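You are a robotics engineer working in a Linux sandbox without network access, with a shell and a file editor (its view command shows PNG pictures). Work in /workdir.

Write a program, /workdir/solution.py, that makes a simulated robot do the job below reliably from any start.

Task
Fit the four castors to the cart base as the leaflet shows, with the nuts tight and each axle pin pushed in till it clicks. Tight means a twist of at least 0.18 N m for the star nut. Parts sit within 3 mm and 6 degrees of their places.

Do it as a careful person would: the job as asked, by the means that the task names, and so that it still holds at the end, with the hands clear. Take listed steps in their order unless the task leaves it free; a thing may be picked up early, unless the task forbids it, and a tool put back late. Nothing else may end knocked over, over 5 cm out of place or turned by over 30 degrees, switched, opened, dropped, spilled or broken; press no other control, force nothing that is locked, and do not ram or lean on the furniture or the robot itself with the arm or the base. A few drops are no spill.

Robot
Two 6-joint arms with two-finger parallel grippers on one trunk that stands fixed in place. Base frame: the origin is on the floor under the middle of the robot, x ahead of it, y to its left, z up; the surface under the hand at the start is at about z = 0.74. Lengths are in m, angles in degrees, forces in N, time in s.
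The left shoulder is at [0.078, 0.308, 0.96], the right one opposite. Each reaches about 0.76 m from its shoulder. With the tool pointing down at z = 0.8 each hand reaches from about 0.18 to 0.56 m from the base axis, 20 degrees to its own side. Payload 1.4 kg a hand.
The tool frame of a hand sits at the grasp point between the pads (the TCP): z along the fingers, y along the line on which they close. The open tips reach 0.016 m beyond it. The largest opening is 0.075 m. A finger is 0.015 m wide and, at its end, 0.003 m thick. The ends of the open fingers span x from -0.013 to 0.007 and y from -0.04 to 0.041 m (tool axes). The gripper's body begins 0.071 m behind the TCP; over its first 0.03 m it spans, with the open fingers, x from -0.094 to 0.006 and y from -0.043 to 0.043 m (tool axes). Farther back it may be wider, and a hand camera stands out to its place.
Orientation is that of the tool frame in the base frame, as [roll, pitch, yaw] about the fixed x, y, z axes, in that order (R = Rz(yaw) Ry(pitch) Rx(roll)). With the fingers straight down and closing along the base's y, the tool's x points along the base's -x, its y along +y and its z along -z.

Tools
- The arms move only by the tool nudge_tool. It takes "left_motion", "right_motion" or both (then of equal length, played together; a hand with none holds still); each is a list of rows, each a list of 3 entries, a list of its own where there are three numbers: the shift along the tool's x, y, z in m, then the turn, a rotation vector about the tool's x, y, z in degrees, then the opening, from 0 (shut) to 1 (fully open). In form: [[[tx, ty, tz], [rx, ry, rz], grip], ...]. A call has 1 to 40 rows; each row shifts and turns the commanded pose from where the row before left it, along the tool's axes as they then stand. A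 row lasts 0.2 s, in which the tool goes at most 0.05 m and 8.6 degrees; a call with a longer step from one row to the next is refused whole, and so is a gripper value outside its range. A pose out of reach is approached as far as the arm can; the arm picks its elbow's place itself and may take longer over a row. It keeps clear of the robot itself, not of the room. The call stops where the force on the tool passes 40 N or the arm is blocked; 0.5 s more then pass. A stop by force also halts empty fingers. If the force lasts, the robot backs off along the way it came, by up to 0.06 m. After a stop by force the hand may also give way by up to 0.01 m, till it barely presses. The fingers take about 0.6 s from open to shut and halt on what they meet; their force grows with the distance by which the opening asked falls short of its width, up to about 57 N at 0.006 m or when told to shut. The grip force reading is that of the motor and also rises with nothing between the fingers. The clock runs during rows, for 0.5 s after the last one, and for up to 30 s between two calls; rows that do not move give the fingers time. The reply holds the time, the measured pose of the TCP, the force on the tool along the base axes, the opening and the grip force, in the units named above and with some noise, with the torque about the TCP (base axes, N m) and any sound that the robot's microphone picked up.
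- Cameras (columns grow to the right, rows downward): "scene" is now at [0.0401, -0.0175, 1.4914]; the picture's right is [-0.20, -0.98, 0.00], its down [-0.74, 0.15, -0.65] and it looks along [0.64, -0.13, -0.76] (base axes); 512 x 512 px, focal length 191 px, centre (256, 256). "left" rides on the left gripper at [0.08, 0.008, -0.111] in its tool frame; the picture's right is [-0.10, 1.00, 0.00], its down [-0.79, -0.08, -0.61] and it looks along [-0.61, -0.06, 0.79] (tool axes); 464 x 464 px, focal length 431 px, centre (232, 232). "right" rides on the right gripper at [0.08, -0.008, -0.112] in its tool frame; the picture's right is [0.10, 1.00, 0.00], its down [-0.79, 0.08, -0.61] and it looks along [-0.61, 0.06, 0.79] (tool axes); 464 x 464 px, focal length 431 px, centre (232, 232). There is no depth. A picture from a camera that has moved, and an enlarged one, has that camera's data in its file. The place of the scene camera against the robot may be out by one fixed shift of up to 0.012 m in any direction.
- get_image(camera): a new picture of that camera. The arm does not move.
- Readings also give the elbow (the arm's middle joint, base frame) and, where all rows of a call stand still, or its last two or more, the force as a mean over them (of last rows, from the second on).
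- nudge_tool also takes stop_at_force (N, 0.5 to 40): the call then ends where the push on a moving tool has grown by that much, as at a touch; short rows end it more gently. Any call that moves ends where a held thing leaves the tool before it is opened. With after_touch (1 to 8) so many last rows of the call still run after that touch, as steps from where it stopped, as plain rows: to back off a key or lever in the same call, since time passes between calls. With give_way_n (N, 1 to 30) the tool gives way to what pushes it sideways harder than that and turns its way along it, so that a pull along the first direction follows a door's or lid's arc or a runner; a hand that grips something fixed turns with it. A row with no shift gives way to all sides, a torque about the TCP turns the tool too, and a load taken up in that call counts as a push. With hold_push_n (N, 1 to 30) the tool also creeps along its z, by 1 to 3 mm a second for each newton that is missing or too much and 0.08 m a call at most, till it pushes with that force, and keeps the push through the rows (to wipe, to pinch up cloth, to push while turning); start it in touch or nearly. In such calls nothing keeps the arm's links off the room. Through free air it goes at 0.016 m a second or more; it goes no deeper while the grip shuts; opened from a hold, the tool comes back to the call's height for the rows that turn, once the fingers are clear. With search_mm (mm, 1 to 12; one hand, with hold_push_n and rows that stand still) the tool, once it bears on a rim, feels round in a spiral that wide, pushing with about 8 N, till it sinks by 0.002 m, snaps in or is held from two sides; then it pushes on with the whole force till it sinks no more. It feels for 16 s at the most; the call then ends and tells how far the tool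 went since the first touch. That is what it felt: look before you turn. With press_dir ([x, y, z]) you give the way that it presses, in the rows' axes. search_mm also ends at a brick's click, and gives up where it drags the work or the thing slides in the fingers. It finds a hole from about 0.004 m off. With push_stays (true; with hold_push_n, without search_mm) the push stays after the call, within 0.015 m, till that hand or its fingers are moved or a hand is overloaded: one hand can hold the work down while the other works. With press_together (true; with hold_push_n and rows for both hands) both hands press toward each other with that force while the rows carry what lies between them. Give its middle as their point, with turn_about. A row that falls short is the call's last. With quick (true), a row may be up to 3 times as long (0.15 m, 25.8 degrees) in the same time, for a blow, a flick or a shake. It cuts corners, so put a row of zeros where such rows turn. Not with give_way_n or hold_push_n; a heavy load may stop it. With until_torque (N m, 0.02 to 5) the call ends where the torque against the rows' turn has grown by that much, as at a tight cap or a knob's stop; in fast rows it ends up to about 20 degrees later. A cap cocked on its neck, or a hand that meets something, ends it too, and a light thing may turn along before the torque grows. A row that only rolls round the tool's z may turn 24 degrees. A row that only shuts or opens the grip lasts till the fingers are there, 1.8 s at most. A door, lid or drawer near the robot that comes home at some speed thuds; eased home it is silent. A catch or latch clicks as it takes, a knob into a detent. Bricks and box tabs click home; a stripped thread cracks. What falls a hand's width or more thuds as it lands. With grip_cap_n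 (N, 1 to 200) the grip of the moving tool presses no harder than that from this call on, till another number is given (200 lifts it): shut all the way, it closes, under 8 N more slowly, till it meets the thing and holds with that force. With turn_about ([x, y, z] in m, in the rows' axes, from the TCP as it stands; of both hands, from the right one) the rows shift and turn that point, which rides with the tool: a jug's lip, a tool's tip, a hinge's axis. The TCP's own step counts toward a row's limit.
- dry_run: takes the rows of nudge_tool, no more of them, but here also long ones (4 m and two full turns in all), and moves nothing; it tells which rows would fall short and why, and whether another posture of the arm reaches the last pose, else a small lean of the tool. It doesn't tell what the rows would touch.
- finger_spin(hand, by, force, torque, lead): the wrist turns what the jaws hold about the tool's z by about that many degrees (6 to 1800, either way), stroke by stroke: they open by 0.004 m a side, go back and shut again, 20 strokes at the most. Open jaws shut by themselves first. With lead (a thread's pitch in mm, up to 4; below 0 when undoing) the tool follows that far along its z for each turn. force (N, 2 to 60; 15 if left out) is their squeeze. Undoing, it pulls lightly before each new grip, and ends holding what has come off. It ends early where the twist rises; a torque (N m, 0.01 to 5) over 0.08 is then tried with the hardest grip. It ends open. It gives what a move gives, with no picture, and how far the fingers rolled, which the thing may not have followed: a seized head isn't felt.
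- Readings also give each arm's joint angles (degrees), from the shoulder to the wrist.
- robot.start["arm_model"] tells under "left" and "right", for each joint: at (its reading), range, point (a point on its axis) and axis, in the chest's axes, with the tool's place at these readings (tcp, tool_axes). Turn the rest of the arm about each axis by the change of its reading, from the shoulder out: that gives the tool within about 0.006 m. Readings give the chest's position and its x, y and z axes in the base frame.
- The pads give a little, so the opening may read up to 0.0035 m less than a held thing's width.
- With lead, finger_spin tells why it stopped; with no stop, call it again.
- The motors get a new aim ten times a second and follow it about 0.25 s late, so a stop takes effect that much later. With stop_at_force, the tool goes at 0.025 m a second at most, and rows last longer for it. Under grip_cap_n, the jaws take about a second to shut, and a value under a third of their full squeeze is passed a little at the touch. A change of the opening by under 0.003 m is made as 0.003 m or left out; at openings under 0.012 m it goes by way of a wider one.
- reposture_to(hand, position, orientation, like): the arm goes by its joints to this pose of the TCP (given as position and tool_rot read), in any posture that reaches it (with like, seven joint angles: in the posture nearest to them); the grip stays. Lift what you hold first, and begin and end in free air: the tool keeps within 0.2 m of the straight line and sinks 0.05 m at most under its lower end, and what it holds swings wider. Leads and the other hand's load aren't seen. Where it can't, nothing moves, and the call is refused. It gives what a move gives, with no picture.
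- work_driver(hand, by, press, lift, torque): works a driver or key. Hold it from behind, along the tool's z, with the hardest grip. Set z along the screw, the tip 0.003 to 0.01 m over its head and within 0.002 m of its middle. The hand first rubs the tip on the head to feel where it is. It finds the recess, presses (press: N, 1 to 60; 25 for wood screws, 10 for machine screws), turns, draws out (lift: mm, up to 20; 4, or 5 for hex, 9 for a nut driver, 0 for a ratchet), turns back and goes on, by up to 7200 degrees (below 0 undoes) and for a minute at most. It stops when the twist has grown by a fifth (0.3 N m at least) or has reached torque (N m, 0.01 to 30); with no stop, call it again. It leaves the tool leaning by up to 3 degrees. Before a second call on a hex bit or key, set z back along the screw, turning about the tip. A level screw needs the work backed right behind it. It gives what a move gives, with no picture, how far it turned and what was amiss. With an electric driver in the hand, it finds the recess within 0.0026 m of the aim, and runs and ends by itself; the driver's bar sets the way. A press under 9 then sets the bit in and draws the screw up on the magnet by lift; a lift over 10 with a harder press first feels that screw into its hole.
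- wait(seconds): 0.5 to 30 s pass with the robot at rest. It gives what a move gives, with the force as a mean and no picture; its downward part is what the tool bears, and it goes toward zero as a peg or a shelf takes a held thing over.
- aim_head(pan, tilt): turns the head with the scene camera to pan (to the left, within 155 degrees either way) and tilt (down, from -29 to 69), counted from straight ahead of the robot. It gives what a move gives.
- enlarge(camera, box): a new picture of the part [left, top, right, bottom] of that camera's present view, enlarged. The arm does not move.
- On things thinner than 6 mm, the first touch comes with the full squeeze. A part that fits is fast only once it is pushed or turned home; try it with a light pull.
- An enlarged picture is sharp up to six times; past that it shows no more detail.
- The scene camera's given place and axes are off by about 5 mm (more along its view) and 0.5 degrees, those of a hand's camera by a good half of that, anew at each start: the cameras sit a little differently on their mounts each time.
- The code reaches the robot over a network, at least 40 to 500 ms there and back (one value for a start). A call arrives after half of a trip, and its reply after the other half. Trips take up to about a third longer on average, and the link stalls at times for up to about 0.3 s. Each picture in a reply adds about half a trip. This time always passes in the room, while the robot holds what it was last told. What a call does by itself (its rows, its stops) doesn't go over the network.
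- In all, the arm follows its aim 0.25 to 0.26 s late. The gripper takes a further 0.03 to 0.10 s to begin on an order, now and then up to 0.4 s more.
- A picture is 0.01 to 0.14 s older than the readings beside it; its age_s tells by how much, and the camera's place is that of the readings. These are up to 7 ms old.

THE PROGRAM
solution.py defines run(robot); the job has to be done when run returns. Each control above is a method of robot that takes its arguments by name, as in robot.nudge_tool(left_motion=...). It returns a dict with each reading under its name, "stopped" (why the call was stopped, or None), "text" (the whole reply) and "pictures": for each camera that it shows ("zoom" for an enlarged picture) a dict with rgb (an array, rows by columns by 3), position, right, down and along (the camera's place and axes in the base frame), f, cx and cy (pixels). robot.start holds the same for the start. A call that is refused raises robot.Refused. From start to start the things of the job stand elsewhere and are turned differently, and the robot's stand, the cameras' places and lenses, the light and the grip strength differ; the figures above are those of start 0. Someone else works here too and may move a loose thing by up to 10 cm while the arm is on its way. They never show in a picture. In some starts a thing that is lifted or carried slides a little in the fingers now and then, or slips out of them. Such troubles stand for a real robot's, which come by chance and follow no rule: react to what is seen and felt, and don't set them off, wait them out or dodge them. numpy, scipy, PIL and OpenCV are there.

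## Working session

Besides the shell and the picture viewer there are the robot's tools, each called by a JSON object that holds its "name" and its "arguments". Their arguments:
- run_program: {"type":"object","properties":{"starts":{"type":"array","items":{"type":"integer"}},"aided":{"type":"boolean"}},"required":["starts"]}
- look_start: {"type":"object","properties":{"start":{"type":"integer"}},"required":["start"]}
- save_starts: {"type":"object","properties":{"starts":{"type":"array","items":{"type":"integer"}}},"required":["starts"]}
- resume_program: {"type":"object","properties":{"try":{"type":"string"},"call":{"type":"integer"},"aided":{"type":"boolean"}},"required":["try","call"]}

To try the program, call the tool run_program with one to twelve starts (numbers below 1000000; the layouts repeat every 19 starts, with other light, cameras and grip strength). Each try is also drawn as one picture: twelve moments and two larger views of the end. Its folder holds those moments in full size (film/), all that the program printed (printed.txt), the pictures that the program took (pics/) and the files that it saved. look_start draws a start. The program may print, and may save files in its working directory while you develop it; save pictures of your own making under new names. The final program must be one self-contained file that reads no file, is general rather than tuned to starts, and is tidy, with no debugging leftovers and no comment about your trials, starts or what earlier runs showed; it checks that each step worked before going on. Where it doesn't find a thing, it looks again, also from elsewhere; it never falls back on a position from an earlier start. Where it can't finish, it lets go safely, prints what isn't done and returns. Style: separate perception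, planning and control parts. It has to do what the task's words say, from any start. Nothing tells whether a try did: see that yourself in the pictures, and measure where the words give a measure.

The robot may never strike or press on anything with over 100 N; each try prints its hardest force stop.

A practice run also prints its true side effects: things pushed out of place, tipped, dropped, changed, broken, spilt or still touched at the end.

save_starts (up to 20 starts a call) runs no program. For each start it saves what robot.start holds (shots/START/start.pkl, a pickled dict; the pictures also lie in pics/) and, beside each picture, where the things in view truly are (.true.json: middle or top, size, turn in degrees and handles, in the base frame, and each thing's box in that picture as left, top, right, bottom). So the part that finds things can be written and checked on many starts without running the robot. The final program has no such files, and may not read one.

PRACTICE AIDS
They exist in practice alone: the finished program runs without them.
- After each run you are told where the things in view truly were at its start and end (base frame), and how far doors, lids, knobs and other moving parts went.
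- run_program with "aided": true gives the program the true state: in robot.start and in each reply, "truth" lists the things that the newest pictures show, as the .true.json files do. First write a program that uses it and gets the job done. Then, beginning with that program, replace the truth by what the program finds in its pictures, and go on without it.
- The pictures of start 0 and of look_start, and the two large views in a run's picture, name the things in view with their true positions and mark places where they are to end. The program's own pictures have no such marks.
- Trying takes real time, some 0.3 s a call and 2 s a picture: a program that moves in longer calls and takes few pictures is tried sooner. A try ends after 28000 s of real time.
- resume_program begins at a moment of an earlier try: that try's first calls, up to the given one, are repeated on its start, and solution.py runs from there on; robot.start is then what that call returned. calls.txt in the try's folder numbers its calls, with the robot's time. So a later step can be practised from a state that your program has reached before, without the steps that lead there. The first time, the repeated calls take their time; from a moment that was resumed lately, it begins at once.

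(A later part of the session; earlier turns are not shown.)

```bash
cd /workdir && cat src/p3_vision.py
```

```text
# ---------------------------------------------------------------- perception: what is believed

class Belief:
    """One Gaussian over the small corrections of every frame and joint."""

    def __init__(self):
        self.x, self.P = np.zeros(0), np.zeros((0, 0))

    def claim(self, count):
        self.x, self.P = np.pad(self.x, (0, count)), np.pad(self.P, (0, count))
        return np.arange(len(self.x) - count, len(self.x))

    def reset(self, index, sigma):
        self.x[index] = self.P[index] = self.P[:, index] = 0
        self.loosen(index, sigma)

    def loosen(self, index, sigma):
        self.P[index, index] += np.square(sigma)


def spread(shift_mm, turn_deg):
    return np.r_[np.ones(3) * shift_mm * MM, np.ones(3) * turn_deg * DEG]


class Frame:
    """A pose that rides on a parent, known up to a correction in the belief; with a shape, a thing."""
    SWELL = dict(pin=.008, nut=.006, wheel=.003, fork=.002)   # how much larger or smaller light may make a thing look

    def __init__(self, belief, kind=None, shape=None):
        self.belief, self.index, self.swell = belief, belief.claim(6), belief.claim(1)
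        self.kind, self.shape = kind, shape or SHAPES.get(kind)
        self.parent, self.anchor, self.cache = None, np.eye(4), (None, None)
        self.lost, self.sighted, self.score = True, False, 0.

    def put(self, T, parent, sigma):
        self.parent, self.anchor = parent, inv(parent.T) @ T if parent else T
        self.lost = self.sighted = False
        self.belief.reset(self.index, sigma)
        self.belief.reset(self.swell, self.SWELL.get(self.kind, 0))
        return self

    def loosen(self, sigma):
        self.belief.loosen(self.index, sigma)

    @property
    def local(self):
        change = self.belief.x[self.index]
        key = change.tobytes() + self.anchor.tobytes()
        if self.cache[0] != key:
            self.cache = key, moved(self.anchor, change)
        return self.cache[1]

    @property
    def T(self):
        return self.parent.T @ self.local if self.parent else self.local

    @property
    def middle(self):
        return apply(self.T, self.shape.centre)

    def twists(self):
        """How the frame moves, as speed at the origin and spin, with each number of the belief."""
        S = self.parent.twists() if self.parent else np.zeros((6, len(self.belief.x)))
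        R = self.parent.T[:3, :3] if self.parent else np.eye(3)
        S[:, self.index] = np.block([[R, np.cross(self.T[:3, 3], R.T).T], [0 * R, R]])
        return S


class Tool:
    """Where a gripper truly is: the read joint angles plus fixed offsets and a part that wanders with posture."""
    OFFSET = np.array([1.5, 2, 2, 3, 3, 3]) * DEG
    WANDER = np.array([.2, .3, .3, .5, .4, .4]) * DEG

    def __init__(self, belief, chain, T):
        self.belief, self.chain, self.q = belief, chain, chain.inverse(T)
        self.fixed, self.wandering = belief.claim(6), belief.claim(6)
        belief.reset(self.fixed, self.OFFSET)
        belief.reset(self.wandering, self.WANDER)
        self.seen_at, self.cache = self.q, (None, None)

    @property
    def offset(self):
        return self.belief.x[self.fixed] + self.belief.x[self.wandering]

    @property
    def T(self):
        q = self.q + self.offset
        if self.cache[0] != q.tobytes():
            self.cache = q.tobytes(), self.chain.forward(q)
        return self.cache[1]

    def twists(self):
        J = self.chain.jacobian(self.q + self.offset)
        J[:3] += np.cross(self.T[:3, 3], J[3:].T).T
        S = np.zeros((6, len(self.belief.x)))
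        S[:, self.fixed] = S[:, self.wandering] = J
        return S

    def drift(self):
        """Forgets the wandering part by as much as the posture has changed since the last picture."""
        kept = np.exp(-np.linalg.norm(self.q - self.seen_at) / 1.5 - .02)
        self.belief.x[self.wandering] *= kept
        self.belief.P[self.wandering] *= kept
        self.belief.P[:, self.wandering] *= kept
        self.belief.loosen(self.wandering, self.WANDER * np.sqrt(1 - kept ** 2))
        self.seen_at = self.q


# ---------------------------------------------------------------- perception: pictures

def camera_pose(picture):
    axes = np.array([picture["right"], picture["down"], picture["along"]]).T
    return pose(Rotation.from_matrix(axes).as_matrix(), picture["position"])


class View:
    """A picture with its camera: projects edges and finds them again in the pixels."""
    OPPONENT = np.array([[1 / 3, 1 / 3, 1 / 3], [2.5, -2.5, 0], [-.75, -.75, 1.5]], np.float32).T
    TONES = np.array([[0, 0, 0], [-1, .6, .67], [0, .5, 0], [0, -.4, 1.3]], np.float32)
    BORDER = 96
    HAND_ROWS = 365   # a hand camera sees only the gripper below this row

    def __init__(self, picture, camera, near=False):
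        self.camera, self.f, self.near = camera, picture["f"], near
        self.centre = np.array([picture["cx"], picture["cy"]])
        self.rgb = cv2.GaussianBlur(picture["rgb"].astype(np.float32), (0, 0), .7)
        self.limit = np.array([self.rgb.shape[1], self.HAND_ROWS if near else self.rgb.shape[0]])
        self.slopes, self.maps = None, {}

    def pixels(self, P, T=None):
        Y = apply(inv(self.camera.T if T is None else T), P)
        return self.f * Y[..., :2] / np.maximum(Y[..., 2:], .01) + self.centre

    def inside(self, uv, margin=3):
        return ((uv > margin) & (uv < self.limit - margin)).all(-1)

    def on_plane(self, uv, z):
        T = self.camera.T
        ray = T[:3, :3] @ np.r_[(uv - self.centre) / self.f, 1]
        return T[:3, 3] + ray * (z - T[2, 3]) / ray[2]

    def edges(self, shape, T, blockers=(), clip=True, swell=0.):
        """Visible edge points of a shape: place, pixel, inward normal in the picture, tone, weight."""
        C = self.camera.T
        rows = shape.outline(apply(inv(T), C[:3, 3]))
        rows[rows[:, 9] == GLOSSY, 9] = ANY if self.near else DARK
        P = apply(T, rows[:, :3])
        uv = self.pixels(P + swell * (P - apply(T, shape.centre)), C)
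        seen = self.inside(uv) if clip else np.ones(len(P), bool)
        for other, into, margin in blockers:
            eye, Q = apply(into, C[:3, 3]), apply(into, P)
            rays = (Q - eye) / np.linalg.norm(Q - eye, axis=1)[:, None]
            for solid in other.solids:
                near = seen & (np.linalg.norm(np.cross(rays, solid.centre - eye), axis=1) < solid.radius + margin)
                if near.any():
                    seen[near] = ~solid.hides(eye, Q[near], margin)
        rows, P, uv = rows[seen], P[seen], uv[seen]
        along, inward = (self.pixels(P + 1e-4 * rows[:, k:k + 3] @ T[:3, :3].T, C) - self.pixels(P, C) for k in (3, 6))
        normal = along[:, ::-1] * (-1, 1) / (np.linalg.norm(along, axis=1)[:, None] + 1e-12)
        normal *= np.where((normal * inward).sum(1) < 0, -1, 1)[:, None]
        return np.c_[P, uv, normal, rows[:, 9:]]

    def contrast(self, step, tone):
        """Strength of a step in log colour, for the tone that is expected on its inner side."""
        step = step @ self.OPPONENT
        return np.where(tone == ANY, np.linalg.norm(step, axis=-1), (step * self.TONES[tone]).sum(-1))

    def match(self, edges, reach):
        """For each edge point, the distance along its normal to the likeliest edge, and how clear that is."""
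        uv, normal = edges[:, None, 3:5], edges[:, None, 5:7]
        s = np.arange(-reach - 1, reach + 1.1, .5)
        profile = 0
        for aside in (-1.5, 0, 1.5):
            at = (uv + s[:, None] * normal + aside * normal[..., ::-1] * (1, -1) - .5).astype(np.float32)
            profile = profile + cv2.remap(self.rgb, at[..., 0], at[..., 1], cv2.INTER_LINEAR,
                                          borderMode=cv2.BORDER_REPLICATE) / 3
        step = profile[:, 2:] - profile[:, :-2]
        slope = np.linalg.norm(step, axis=2)
        strength = self.contrast(step / (profile[:, 1:-1] + 12), edges[:, 7:8].astype(int))[:, 1:-1].clip(0)
        peak = (slope[:, 1:-1] >= slope[:, :-2]) & (slope[:, 1:-1] > slope[:, 2:])
        merit = peak * strength / (strength + .06) * np.exp(-.5 * (s[2:-2] / reach) ** 2)
        i, k = np.arange(len(edges)), merit.argmax(1)
        a, b, c = slope[i, k], slope[i, k + 1], slope[i, k + 2]
        found = merit[i, k] > 0
        clear = ((strength[i, k] - .012) / (strength[i, k] + .04)).clip(0)
        return found * (s[k + 2] + .25 * (a - c) / np.minimum(a - 2 * b + c, -1e-9)), found * clear

    def darkness(self, solid, T, others):
        """The share of a solid's outline that is filled with black which none of the other things accounts for."""
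        uv = self.pixels(apply(T, solid.corners))
        rings = [uv.mean(0) + s * (uv - uv.mean(0)) for s in (.3, .55, .8, 1.6, 2, 2.4)]
        inner, outer = (np.clip(np.concatenate(r), 0, self.limit - 1).astype(int) for r in (rings[:3], rings[3:]))
        black, around = (self.contrast(np.log(self.rgb[at[:, 1], at[:, 0]] + 12), DARK) for at in (inner, outer))
        taken = np.zeros(self.rgb.shape[:2], np.uint8)
        for other in others:
            for piece in other.shape.solids:
                cv2.fillConvexPoly(taken, cv2.convexHull(self.pixels(apply(other.T, piece.corners)).astype(np.int32)), 1)
        return np.mean((black > np.percentile(around, 55) + .12) & (taken[inner[:, 1], inner[:, 0]] == 0))

    def response(self, tone, sector):
        """Half-size map of how well an edge of this tone and direction fits at each pixel."""
        key = tone, sector % (8 if tone == ANY else 16)
        if key not in self.maps:
            if self.slopes is None:
                half = np.log(cv2.resize(self.rgb, None, fx=.5, fy=.5, interpolation=cv2.INTER_AREA) + 12)
                self.slopes = cv2.Sobel(half, -1, 1, 0) / 8, cv2.Sobel(half, -1, 0, 1) / 8
            (dx, dy), c, s = self.slopes, np.float32(np.cos(sector * np.pi / 8)), np.float32(np.sin(sector * np.pi / 8))
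            fit = (self.contrast(dx * c + dy * s, tone) - np.abs(self.contrast(dy * c - dx * s, tone))).clip(0)
            fit = cv2.GaussianBlur(cv2.dilate(fit / (fit + .05), np.ones((3, 3))), (0, 0), 1)
            fit[self.limit[1] // 2:] = .25
            self.maps[key] = np.pad(fit, self.BORDER, constant_values=.25)
        return self.maps[key]

    def slide(self, edges, span, count=80, peaks=1):
        """The best shifts in pixels, within the span, of a set of edge points, each with its score."""
        span = min(int(span / 2) + 1, self.BORDER * 2 // 3)
        cells = (edges[:, 3:5] / 2).astype(int) + self.BORDER - span
        usable = ((cells >= 0) & (cells < self.limit // 2 + 2 * (self.BORDER - span))).all(1)
        if usable.sum() < max(8, len(edges) / 2):
            return [(0., np.zeros(2))]
        weight = np.cumsum(edges[:, 8] * usable)
        picked = np.searchsorted(weight, (np.arange(count) + .5) / count * weight[-1])
        sectors = np.round(heading(edges[picked, 5:7]) * 8 / np.pi)
        total = np.zeros((2 * span + 1, 2 * span + 1), np.float32)
        for u, v, tone, sector in np.c_[cells[picked], edges[picked, 7], sectors].astype(int).tolist():
            total += self.response(tone, sector)[v:v + 2 * span + 1, u:u + 2 * span + 1]
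        best = []
        for _ in range(peaks):
            _, top, _, at = cv2.minMaxLoc(total)
            best.append((top / count, 2. * (np.array(at) - span)))
            cv2.circle(total, at, 12, 0, -1)
        return best


class Fit:
    """Corrects the belief until the edges of the given things lie on those of one picture."""
    NOISE = 1.2

    def __init__(self, view, things, blockers):
        self.view, self.things, self.blockers = view, things, blockers
        self.belief = view.camera.belief
        self.prior = self.belief.x.copy()
        self.scores, self.counts, self.information = {}, {}, None

    def edges(self, things=None):
        """The visible edge points of each thing."""
        view, eye = self.view, self.view.camera.T[:3, 3]
        poses = {b: b.T for b in self.blockers + self.things}
        rays = {b: apply(T, b.shape.centre) - eye for b, T in poses.items()}
        cones = {b: (r / np.linalg.norm(r), np.arcsin(min(1, b.shape.radius / np.linalg.norm(r)))) for b, r in rays.items()}

        def overlap(a, b):
            return np.arccos(np.clip(a[0] @ b[0], -1, 1)) < a[1] + b[1]

        field = view.camera.T[:3, :3] @ np.r_[(view.limit / 2 - view.centre) / view.f, 1]
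        field = field / np.linalg.norm(field), np.arctan(np.linalg.norm(view.limit) / 2 / view.f)
        found = {}
        for thing in things or self.things:
            if overlap(cones[thing], field):
                others = [(b.shape, inv(poses[b]), (.8 if b.kind == "finger" else -.3) * MM) for b in self.blockers
                          if b is not thing and overlap(cones[b], cones[thing])]
                edges = view.edges(thing.shape, poses[thing], others, swell=self.belief.x[thing.swell])
                if len(edges) > 3:
                    found[thing] = edges
        return found

    def jacobian(self, found):
        """Change of each edge point's pixel along its normal with each number of the belief."""
        C, camera = self.view.camera.T, self.view.camera.twists()
        blocks = []
        for thing, edges in found.items():
            Y, n = apply(inv(C), edges[:, :3]), edges[:, 5:7]
            g = (self.view.f / Y[:, 2:] * np.c_[n, -(n * Y[:, :2]).sum(1) / Y[:, 2]]) @ C[:3, :3].T
            blocks.append(np.c_[g, np.cross(edges[:, :3], g)] @ (thing.twists() - camera))
            blocks[-1][:, thing.swell[0]] = (g * (edges[:, :3] - thing.middle)).sum(1)
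        return np.concatenate(blocks)

    def solve(self, J, distance, weight, scale):
        used = np.flatnonzero(np.abs(J).max(0) > 1e-6)
        J, P = J[:, used], self.belief.P
        target = distance + J @ (self.belief.x - self.prior)[used]
        error = distance
        for _ in range(3):
            w = weight / (1 + (error / scale) ** 2) ** 2 / self.NOISE ** 2
            H = J.T @ (J * w[:, None])
            A = np.eye(len(used)) + H @ P[np.ix_(used, used)]
            change = P[:, used] @ np.linalg.solve(A, J.T @ (w * target))
            error = target - J @ change[used]
        self.belief.x[:] = self.prior + change
        self.information = used, A, H
        return error

    def doubt(self, found):
        """Typical uncertainty, in pixels, of where these edges lie."""
        J = self.jacobian(found)
        return np.sqrt(((J @ self.belief.P) * J).sum(1).mean())

    def jump(self, found, span):
        """Slides and rolls the given edges over the picture as one, and starts from where they fit best."""
        edges = np.concatenate(list(found.values()))
        offset = edges[:, 3:5] - edges[:, 3:5].mean(0)
        grid = np.arange(-2, 3) if span > 24 else np.arange(-1, 2)
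        trials = []
        for roll in grid * 1.5 * DEG:
            for zoom in grid * .02:
                move = zoom * offset + roll * offset[:, ::-1] * (-1, 1)
                trial = edges.copy()
                trial[:, 3:5] += move
                score, slid = self.view.slide(trial, span, 150)[0]
                trials.append((score, move + slid))
        move = max(trials, key=lambda t: t[0])[1]
        self.solve(self.jacobian(found), (move * edges[:, 5:7]).sum(1), edges[:, 8], 1e3)

    def refine(self, reaches=(7, 5, 4, 3, 2, 2)):
        for reach in reaches:
            found = self.edges()
            if not found:
                return
            edges = np.concatenate(list(found.values()))
            distance, clear = self.view.match(edges, reach)
            error = self.solve(self.jacobian(found), distance, clear * edges[:, 8], .35 * reach + .2)
        hits = clear * np.exp(-.5 * (error / .8) ** 2)
        ends = np.cumsum([len(e) for e in found.values()])[:-1]
        self.counts = {t: e[:, 8].sum() for t, e in found.items()}
        self.scores = {t: np.average(h, weights=found[t][:, 8]) for t, h in zip(found, np.split(hits, ends))}

    def keep(self):
        if self.information:
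            (used, A, H), P = self.information, self.belief.P
            P -= P[:, used] @ np.linalg.solve(A, H) @ P[used]
            P[:] = (P + P.T) / 2

    def undo(self):
        self.belief.x[:] = self.prior
        self.information = None
```

```bash
cd /workdir && cat src/p4_world.py
```

```text
# ---------------------------------------------------------------- perception: the workplace

TABLE_Z = .74
LEAFLET_X, LEAFLET_HALF = .205, .22   # the leaflet stands behind the middle of the board
WALL = .6                              # the room may end this far beside it
UPRIGHT = np.eye(3)
RESTS = dict(   # the usual ways a thing lies: its turn from upright, the period and the step of its heading
    base=[(UPRIGHT, 180, 4)],
    pad=[(UPRIGHT, 180, 7.5)],
    fork=[(UPRIGHT, 360, 7.5)],
    wheel=[(UPRIGHT, 180, 12)],
    pin=[(UPRIGHT, 360, 15)],
    nut=[(UPRIGHT, 60, 15), (turn("x", 53 * DEG), 360, 20)])
FALLEN = dict(
    base=[], pad=[],
    fork=[(turn("x", 91 * DEG), 360, 10), (turn("x", -96 * DEG), 360, 10), (turn("y", -147 * DEG), 360, 10)],
    wheel=[(turn("x", 90 * DEG), 1, 1), (turn("x", 70 * DEG), 360, 30), (turn("x", 30 * DEG), 360, 20)],
    pin=[(turn("y", -90 * DEG), 1, 1)],
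    nut=[(turn("x", 180 * DEG), 60, 15), (turn("x", 90 * DEG), 360, 20)])
TOPS = dict(board=(BOARD_HALF, 0), base=(BASE_HALF, BASE_TOP), pad=(np.array([52, 25]) * MM, PAD_THICK * MM),
            fork=(np.array([52, 18]) * MM, PLATE_THICK * MM), rest=(np.array([20, 7]) * MM, 7 * MM))
ALL_RESTS = {kind: RESTS[kind] + FALLEN[kind] for kind in RESTS}
CLEAR = dict(board=.25, base=.3, pad=.35, fork=.3, wheel=.35, pin=.35, nut=.35, finger=.3)   # least score of a true fit
SURE = .52                                                                                     # score beyond doubt


class Trouble(Exception):
    """A step that did not work."""


def read_pose(reply, hand):
    return pose(Rotation.from_euler("xyz", reply[hand + "_tool_rot"], degrees=True).as_matrix(), reply[hand + "_position"])


class World:
    """Finds the kit with the head camera and keeps track of it with the hand cameras."""

    def __init__(self, robot, chains):
        self.robot, self.belief = robot, Belief()
        self.board, self.base = Frame(self.belief, "board"), Frame(self.belief, "base")
        self.parts = [Frame(self.belief, kind) for kind in ("pad", "fork", "wheel", "pin", "nut") for _ in range(4)]
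        self.sites = leaflet_sites(self.base)
        self.holders, self.mirages, self.head, self.wide = [], [], None, None
        self.tools, self.cameras, self.fingers = {}, {}, {}
        self.preview = View(robot.start["pictures"][HANDS[0]], Frame(self.belief), near=True)
        for hand, chain in chains.items():
            read = read_pose(robot.start, hand)
            tool = self.tools[hand] = Tool(self.belief, chain, read)
            mount = inv(read) @ camera_pose(robot.start["pictures"][hand])
            self.cameras[hand] = Frame(self.belief).put(tool.T @ mount, tool, spread(2.3, .3))
            self.fingers[hand] = [Frame(self.belief, "finger", finger_shape(side)).put(tool.T, tool, spread(.1, 0))
                                  for side in (1, -1)]

    # -- what lies where

    def held(self, hand):
        return next((t for t in self.parts if t.parent is self.tools[hand] and not t.lost), None)

    def standing(self):
        return [t for t in [self.board, self.base] + self.parts if not t.lost and not isinstance(t.parent, Tool)]

    def loose(self):
        return [t for t in self.parts if not t.lost and t.parent is self.board]

    def fitted(self, *kinds):
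        return [site.part for site in self.sites if site.part and site.kind in (kinds or STEPS)]

    def support(self, points):
        """Height of the flat top under each point."""
        if self.board.lost:
            return np.full(np.shape(points)[:-1], TABLE_Z)
        height = self.board.T[2, 3] - BOARD_THICK
        tops = [self.board] + [h for h in self.holders if h.kind in TOPS]
        for thing in tops if self.base.lost else tops + [self.base] + self.fitted("pad", "fork"):
            (half, top), T = TOPS[thing.kind], thing.T
            over = (np.abs((points - T[:3, 3]) @ T[:3, :2]) < half).all(-1)
            height = np.maximum(height, over * (T[2, 3] + top))
        return height

    def lying(self, kind, R, point, floor=None):
        """The pose of a thing with these axes whose middle is over the point and which touches what is under it."""
        shape = SHAPES[kind]
        floor = self.support(point) if floor is None else floor
        T = pose(R, point - R @ shape.centre)
        T[..., 2, 3] = floor - (R[..., 2, :] @ shape.corners.T).min(-1)
        return T

    def is_level(self, thing, T):
        """Whether a thing at T lies squarely on what is under it."""
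        axis = "xyz".index(SYMMETRY[thing.kind][1] or "z")
        lowest = apply(T, thing.shape.corners)[:, 2].min() - self.support(apply(T, thing.shape.centre))
        return abs(lowest) < 1.5 * MM and abs(wrap(np.arccos(np.clip(T[2, axis], -1, 1)), 90 * DEG)) < 1.5 * DEG

    def lay(self, thing, T, mm=3., deg=5., propped=False):
        """Believes that a loose thing lies at T, with its height and tilt in doubt unless it lies level."""
        if thing is self.board:
            return thing.put(T, None, spread((20, 20, 1), (.05, .05, 2)))
        height, tilt = (3, 7) if thing is not self.base and (propped or not self.is_level(thing, T)) else (.3, .3)
        return thing.put(T, self.board, spread((mm, mm, height), (tilt, tilt, deg)))

    def lose(self, part):
        """Gives a part up for lost, remembering where it was last."""
        self.lay(part, part.T).lost = True

    def vacant(self, thing, T):
        """Whether a thing could lie at T: not in another part, on the leaflet or where none turned out to be."""
        middle, size = apply(T, thing.shape.centre), np.ptp(thing.shape.corners, axis=0)
        if thing is self.board:
            return True
        x, y, _ = apply(inv(self.board.T), middle)
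        if x > LEAFLET_X and abs(y) < LEAFLET_HALF or not (-.215 < x < .34 and abs(y) < WALL):
            return False
        if sum(kind == thing.kind and np.linalg.norm((middle - point)[:2]) < .015 for kind, point in self.mirages) > 1:
            return False
        for other in self.standing():
            apart = np.linalg.norm((other.middle - middle)[:2])
            if other in self.parts and other is not thing and apart < .08:
                depth = max(solid.depth(apply(inv(other.T), middle)[None])[0] for solid in other.shape.solids)
                if depth > -.35 * size.min() or other.kind == thing.kind and apart < .8 * size[:2].min():
                    return False
        return True

    def share_in_sight(self, hand, T, thing):
        """How much of a thing's outline the hand's camera would see with the tool at T."""
        self.preview.camera.anchor = T @ self.cameras[hand].local
        seen = Fit(self.preview, [thing], self.standing() + self.holders).edges().get(thing, ())
        return len(seen) / len(self.preview.edges(thing.shape, thing.T, clip=False))

    def sees(self, hand, T, thing):
        """Whether the hand's camera would see enough of a thing, and from high enough, to measure it."""
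        ray = (T @ self.cameras[hand].local)[:3, 3] - thing.middle
        return ray[2] > .35 * np.linalg.norm(ray) and self.share_in_sight(hand, T, thing) > .55

    # -- finding things in a picture

    def search(self, view, kind, centres, span, rests=None, lift=0., ways=RESTS):
        """Likely poses of a thing within the span of the given points, each with its score and the view."""
        shape, found = SHAPES[kind], []
        for centre in centres:
            floor = self.support(centre) + lift
            reach = span * view.f / np.linalg.norm(centre - view.camera.T[:3, 3])
            for R in rests or [turn("z", a * DEG) @ R for R, period, step in ways[kind] for a in np.arange(0, period, step)]:
                T = self.lying(kind, R, centre, floor)
                middle = apply(T, shape.centre)
                for score, slid in view.slide(view.edges(shape, T, clip=False), reach, 60, 2):
                    found.append((score, R, view.pixels(middle) + slid, middle[2], floor - lift))
        found.sort(key=lambda f: -f[0])
        guesses = []
        for score, R, uv, z, floor in found[:150]:
            floor_there = self.support(view.on_plane(uv, z))
            point = view.on_plane(uv, z + floor_there - floor)
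            guesses.append((score, view, self.lying(kind, R, point, floor_there + lift)))
        return guesses

    def try_fit(self, view, thing, blockers, span=0):
        """The score and the refined pose of one thing, leaving the belief as it is."""
        fit = Fit(view, [thing], blockers)
        found = fit.edges() if span else None
        if found:
            fit.jump(found, span)
        fit.refine((6, 4, 3, 2))
        score, T = fit.scores.get(thing, 0) * min(1, fit.counts.get(thing, 0) / 20), thing.T
        fit.undo()
        return score, T

    def weigh(self, view, thing, T, blockers, propped=False):
        """The score and the refined pose of a guess at where a lost thing lies."""
        score, T = self.try_fit(view, self.lay(thing, T, propped=propped), blockers, 0 if thing in self.parts else 12)
        thing.lost = True
        if thing.kind == "nut":
            black = view.darkness(thing.shape.solids[0], T, [b for b in blockers if b in self.parts])
            score *= min(1, .7 + black if view.near else .3 + 1.2 * black)
        return score - .04 * propped, T

    def adopt(self, things, guesses, blockers=(), leeway=.1, tries=4):
        """Gives things of one kind the best of the guessed poses that hold up; those left over are lost.

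        A pose counts for less the farther it is from where one of them was last, beyond the leeway."""
        probe, spots = things[0], []
        apart = .6 * np.sort(np.ptp(probe.shape.corners, axis=0))[1]
        last = {thing: thing.T for thing in things if thing.parent}

        def away(T, thing):
            return np.linalg.norm((apply(T, probe.shape.centre) - apply(last.get(thing, T), probe.shape.centre))[:2])

        def merit(trial):
            distance = min(away(trial[-1], thing) for thing in things)
            return trial[0] - .1 * (distance > apart) - .1 * (distance > .13)

        for thing in things:
            thing.lost = True
        blockers = self.standing() + list(blockers)
        for _, view, T in sorted(guesses, key=merit, reverse=True):
            middle = apply(T, probe.shape.centre)
            spot = next((s for s in spots if np.linalg.norm(middle - s[0]) < apart), None)
            if (len(spot[2]) < tries if spot else len(spots) < len(things) + 6) and self.vacant(probe, T):
                if not spot:
                    spots.append((middle, view, []))
                (spot or spots[-1])[2].append(self.weigh(view, probe, T, blockers))
        spots.sort(key=lambda s: -max(map(merit, s[2])))
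        for _, view, tried in spots[:len(things) + 2] if probe in self.parts else []:
            score, T = max(tried, key=merit)
            if .2 < score < SURE + .1:
                closer = self.search(view, probe.kind, [apply(T, probe.shape.centre)], apart, ways=ALL_RESTS)
                tried += [self.weigh(view, probe, U, blockers) for _, _, U in closer[:30]]
                tried += [self.weigh(view, probe, U, blockers, True) for _, U in sorted(tried, key=merit)[-5:]]
        waiting = list(things)
        for score, T in sorted((t for spot in spots for t in spot[2]), key=merit, reverse=True):
            if waiting and min(score, merit((score, T)) + leeway) > CLEAR[probe.kind] + .05 and self.vacant(waiting[0], T):
                thing = min(waiting, key=lambda t: away(T, t))
                self.lay(thing, T).score = score
                waiting.remove(thing)
        if probe in waiting:
            probe.put(last.get(probe, np.eye(4)), self.board if probe in last else None, 0).lost = True
        DEBUG("adopt", probe.kind, len(things), len(waiting), np.array([max(t[0] for t in s[2]) for s in spots]))

    def confirm(self, view, things, blockers):
        """Fits things to a picture, leaving out those that are not where they were thought to be."""
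        scores = {}
        for _ in range(3):
            fit = Fit(view, things, blockers)
            found = fit.edges()
            if found and fit.doubt(found) > 2:
                fit.jump(found, 12 + 3 * fit.doubt(found))
            fit.refine()
            scores.update({t: s for t, s in fit.scores.items() if fit.counts[t] > 12})
            amiss = [t for t in fit.scores if fit.scores[t] < CLEAR[t.kind]]
            if not any(fit.counts[t] > 12 for t in amiss):
                fit.keep()
                break
            things = [t for t in fit.scores if t not in amiss]
            fit.undo()
        return scores

    # -- the head camera

    def zoom(self, point, half):
        """An enlarged head-camera picture of the surroundings of a point."""
        u, v = self.wide.pixels(point)
        w = int(half * self.wide.f / np.linalg.norm(point - self.head.T[:3, 3]))
        u, v = (int(np.clip(c, w, n - w)) for c, n in zip((u, v), self.wide.limit))
        return View(self.robot.enlarge(camera="scene", box=[u - w, v - w, u + w, v + w])["pictures"]["zoom"], self.head)

    def grid(self, xs, ys):
        return [apply(self.board.T, (x, y, 0)) for x in xs for y in ys]

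    def find_board(self):
        self.robot.aim_head(pan=0, tilt=56)
        picture = self.robot.get_image(camera="scene")["pictures"]["scene"]
        self.head = Frame(self.belief).put(camera_pose(picture), None, spread(8, .5))
        self.wide = View(picture, self.head)
        view = self.zoom(np.array([.5, 0, TABLE_Z]), .6)
        centres = [np.array([x, y, TABLE_Z]) for x in np.arange(.42, .63, .04) for y in np.arange(-.2, .21, .08)]
        headings = [turn("z", a * DEG) for a in np.arange(-12, 12.1, 2)]
        self.adopt([self.board], self.search(view, "board", centres, .05, headings))
        if self.board.lost:
            raise Trouble("the kit's board is not in sight")
        self.confirm(view, [self.board], [])

    def find_base(self):
        view, before = self.zoom(self.board.middle, .36), self.base.T
        self.adopt([self.base], self.search(view, "base", self.grid((-.1, -.03, .04), (-.08, 0, .08)), .05))
        if self.base.lost:
            raise Trouble("the cart base is not in sight")
        self.lay(self.base, nearest_like("base", self.base.T, before))

    def scan(self, view, kind, ways, lift=0.):
        """Likely poses of a thing anywhere in a picture."""
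        places = (np.arange(4) + .5) / 4
        centres = [view.on_plane(view.limit * (u, v), self.board.T[2, 3]) for u in places for v in places]
        span = .14 * view.limit[0] * np.linalg.norm(centres[0] - view.camera.T[:3, 3]) / view.f
        return self.search(view, kind, centres, span, lift=lift, ways=ways)

    def check(self, views):
        """Fits all that stands to the head camera's pictures; gives the best score of each thing."""
        scores = {}
        for view in views:
            for thing, score in self.confirm(view, self.standing(), self.standing() + self.holders).items():
                scores[thing] = max(score, scores.get(thing, 0))
        return scores

    def survey(self):
        """Checks every thing with the head camera and looks for those that are lost; gives their scores."""
        first = not self.holders
        if self.board.lost:
            self.find_board()
        views = [self.zoom(middle, .23) for middle in self.grid([-.005], (.42, .14, -.14, -.42))]
        for _ in range(2):
            if self.base.lost:
                self.find_base()
            for thing, score in self.check(views).items():
                thing.lost = thing.parent is self.board and score < CLEAR[thing.kind] + .05
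            if not self.base.lost:
                break
        for ways in (RESTS, ALL_RESTS):
            for kind in ("pad", "fork", "wheel", "pin", "nut"):
                lost = [t for t in self.parts if t.kind == kind and t.lost]
                if lost:
                    lift = .007 * (first and kind == "pin")
                    guesses = [g for view in views for g in self.scan(view, kind, ways if first else ALL_RESTS, lift)]
                    guesses += [(1, view, t.T) for t in lost for view in views if t.parent and view.inside(view.pixels(t.middle), 25)]
                    self.adopt(lost, guesses)
            self.mirages = self.mirages if all(not t.lost for t in self.parts) else []
        scores = self.check(views)
        if first:
            self.add_holders()
        return scores

    def add_holders(self):
        """Wheels come in cradles and pins on rests, which stay where they are."""
        for part in self.parts:
            if part.kind in ("wheel", "pin") and not part.lost:
                T = pose(turn("z", heading(part.T[:3, 0])), np.r_[part.T[:2, 3], self.board.T[2, 3]])
                self.holders.append(Frame(self.belief, "cradle" if part.kind == "wheel" else "rest").put(T, self.board, 0))
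                if part.kind == "pin":
                    part.put(T @ shift(z=.014), self.board, spread((3, 3, .3), (1, 1, 4)))

    # -- the hand cameras

    def hand_view(self, hand, gap):
        picture = self.robot.get_image(camera=hand)["pictures"][hand]
        tool, camera = self.tools[hand], self.cameras[hand]
        tool.q = tool.chain.inverse(camera_pose(picture) @ inv(camera.anchor))
        tool.drift()
        for finger, side in zip(self.fingers[hand], (1, -1)):
            finger.anchor = shift(y=side * gap / 2)
        return View(picture, camera, near=True)

    def follow_held(self, view, part, blockers):
        """Measures how a part sits in the fingers, where it may have slid or swung."""
        tool, before = part.parent, part.local
        loose = spread((2, .3, 2), (1.5, 4, 1.5))
        part.loosen(.15 * loose)
        score, _ = self.try_fit(view, part, blockers)
        if score < max(SURE, part.score - .08):
            tried = []
            for swing in (0, 8, -8, 18, -18, 30, -30, 45, -45):
                about = shift(z=.008) @ pose(turn("y", swing * DEG)) @ shift(z=-.008)
                tried.append(self.try_fit(view, part.put(tool.T @ about @ before, tool, 2 * loose), blockers, 40))
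                if tried[-1][0] > max(SURE, part.score - .08):
                    break
            best, T = max(tried, key=lambda t: t[0])
            part.put(T if best > score + .03 else tool.T @ before, tool, loose)
        part.score = self.confirm(view, [part], blockers).get(part, 0)
        return part.score

    def follow_loose(self, view, part, blockers):
        """Measures where a loose part lies, looking round for it if it is not where it was."""
        before, others = part.T, [b for b in blockers if b not in self.standing() and b is not part]
        if part.lost:
            self.adopt([part], self.scan(view, part.kind, ALL_RESTS), others, .05)
        else:
            part.loosen(spread((1.5, 1.5, .1), (0, 0, 2)))
            score, T = self.try_fit(view, part, blockers, 16)
            if score < SURE:
                centres = [part.middle + (x, y, 0) for x in (-.06, 0, .06) for y in (-.06, 0, .06)]
                guesses = [(1, view, T), (1, view, before)] + self.search(view, part.kind, centres, .04, ways=ALL_RESTS)
                self.adopt([part], guesses, others, 0)
                self.mirages += [(part.kind, part.middle)] * part.lost
        part.sighted = not part.lost
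        return 0 if part.lost else self.confirm(view, [part], blockers).get(part, 0)

    def follow_base(self, view, blockers):
        """Measures where the base lies with what is on it; it is lost if none of that is seen in its place."""
        self.base.loosen(spread((1.5, 1.5, .1), (0, 0, 1)))
        things = [self.base] + self.fitted()
        in_sight = sum(edges[:, 8].sum() for edges in Fit(view, things, blockers).edges().values()) > 60
        scores = self.confirm(view, things, blockers)
        self.base.lost = in_sight and all(score < CLEAR[thing.kind] + .05 for thing, score in scores.items())
        return scores

    def follow_nut(self, view, nut, blockers):
        """Measures how high a nut stands on its stud, whichever way its lobes point."""
        sigma, T = spread((.3, .3, 1.5), (.7, .7, 8)), nut.T
        tried = [self.try_fit(view, nut.put(T @ pose(turn("z", a * DEG)), self.base, sigma), blockers) for a in (0, 15, 30, 45)]
        nut.put(max(tried, key=lambda t: t[0])[1], self.base, sigma)
        return self.confirm(view, [nut], blockers).get(nut, 0)

    def look(self, hand, gap, sought=None):
        """Updates the belief from a hand-camera picture; gives the score of each thing in sight."""
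        view, held, scores = self.hand_view(hand, gap), self.held(hand), {}
        things = self.standing()
        blockers = things + self.holders + self.fingers[hand] + [held] * bool(held)
        if held:
            scores[held] = self.follow_held(view, held, blockers)
        else:
            self.confirm(view, self.fingers[hand], self.fingers[hand])
        for thing in things:
            if thing.parent is self.board:
                thing.loosen(spread((.1, .1, 0), (0, 0, .05)) * (3 if thing is self.base else 1))
        apart = [self.base] + self.fitted() if sought is self.base else [sought]
        scores.update(self.confirm(view, [t for t in things if t not in apart], blockers))
        if sought is self.base:
            scores.update(self.follow_base(view, blockers))
        elif sought:
            scores[sought] = (self.follow_nut if sought in self.fitted() else self.follow_loose)(view, sought, blockers)
        SHOW(self, view, scores, blockers, sought or held)
        return scores
```

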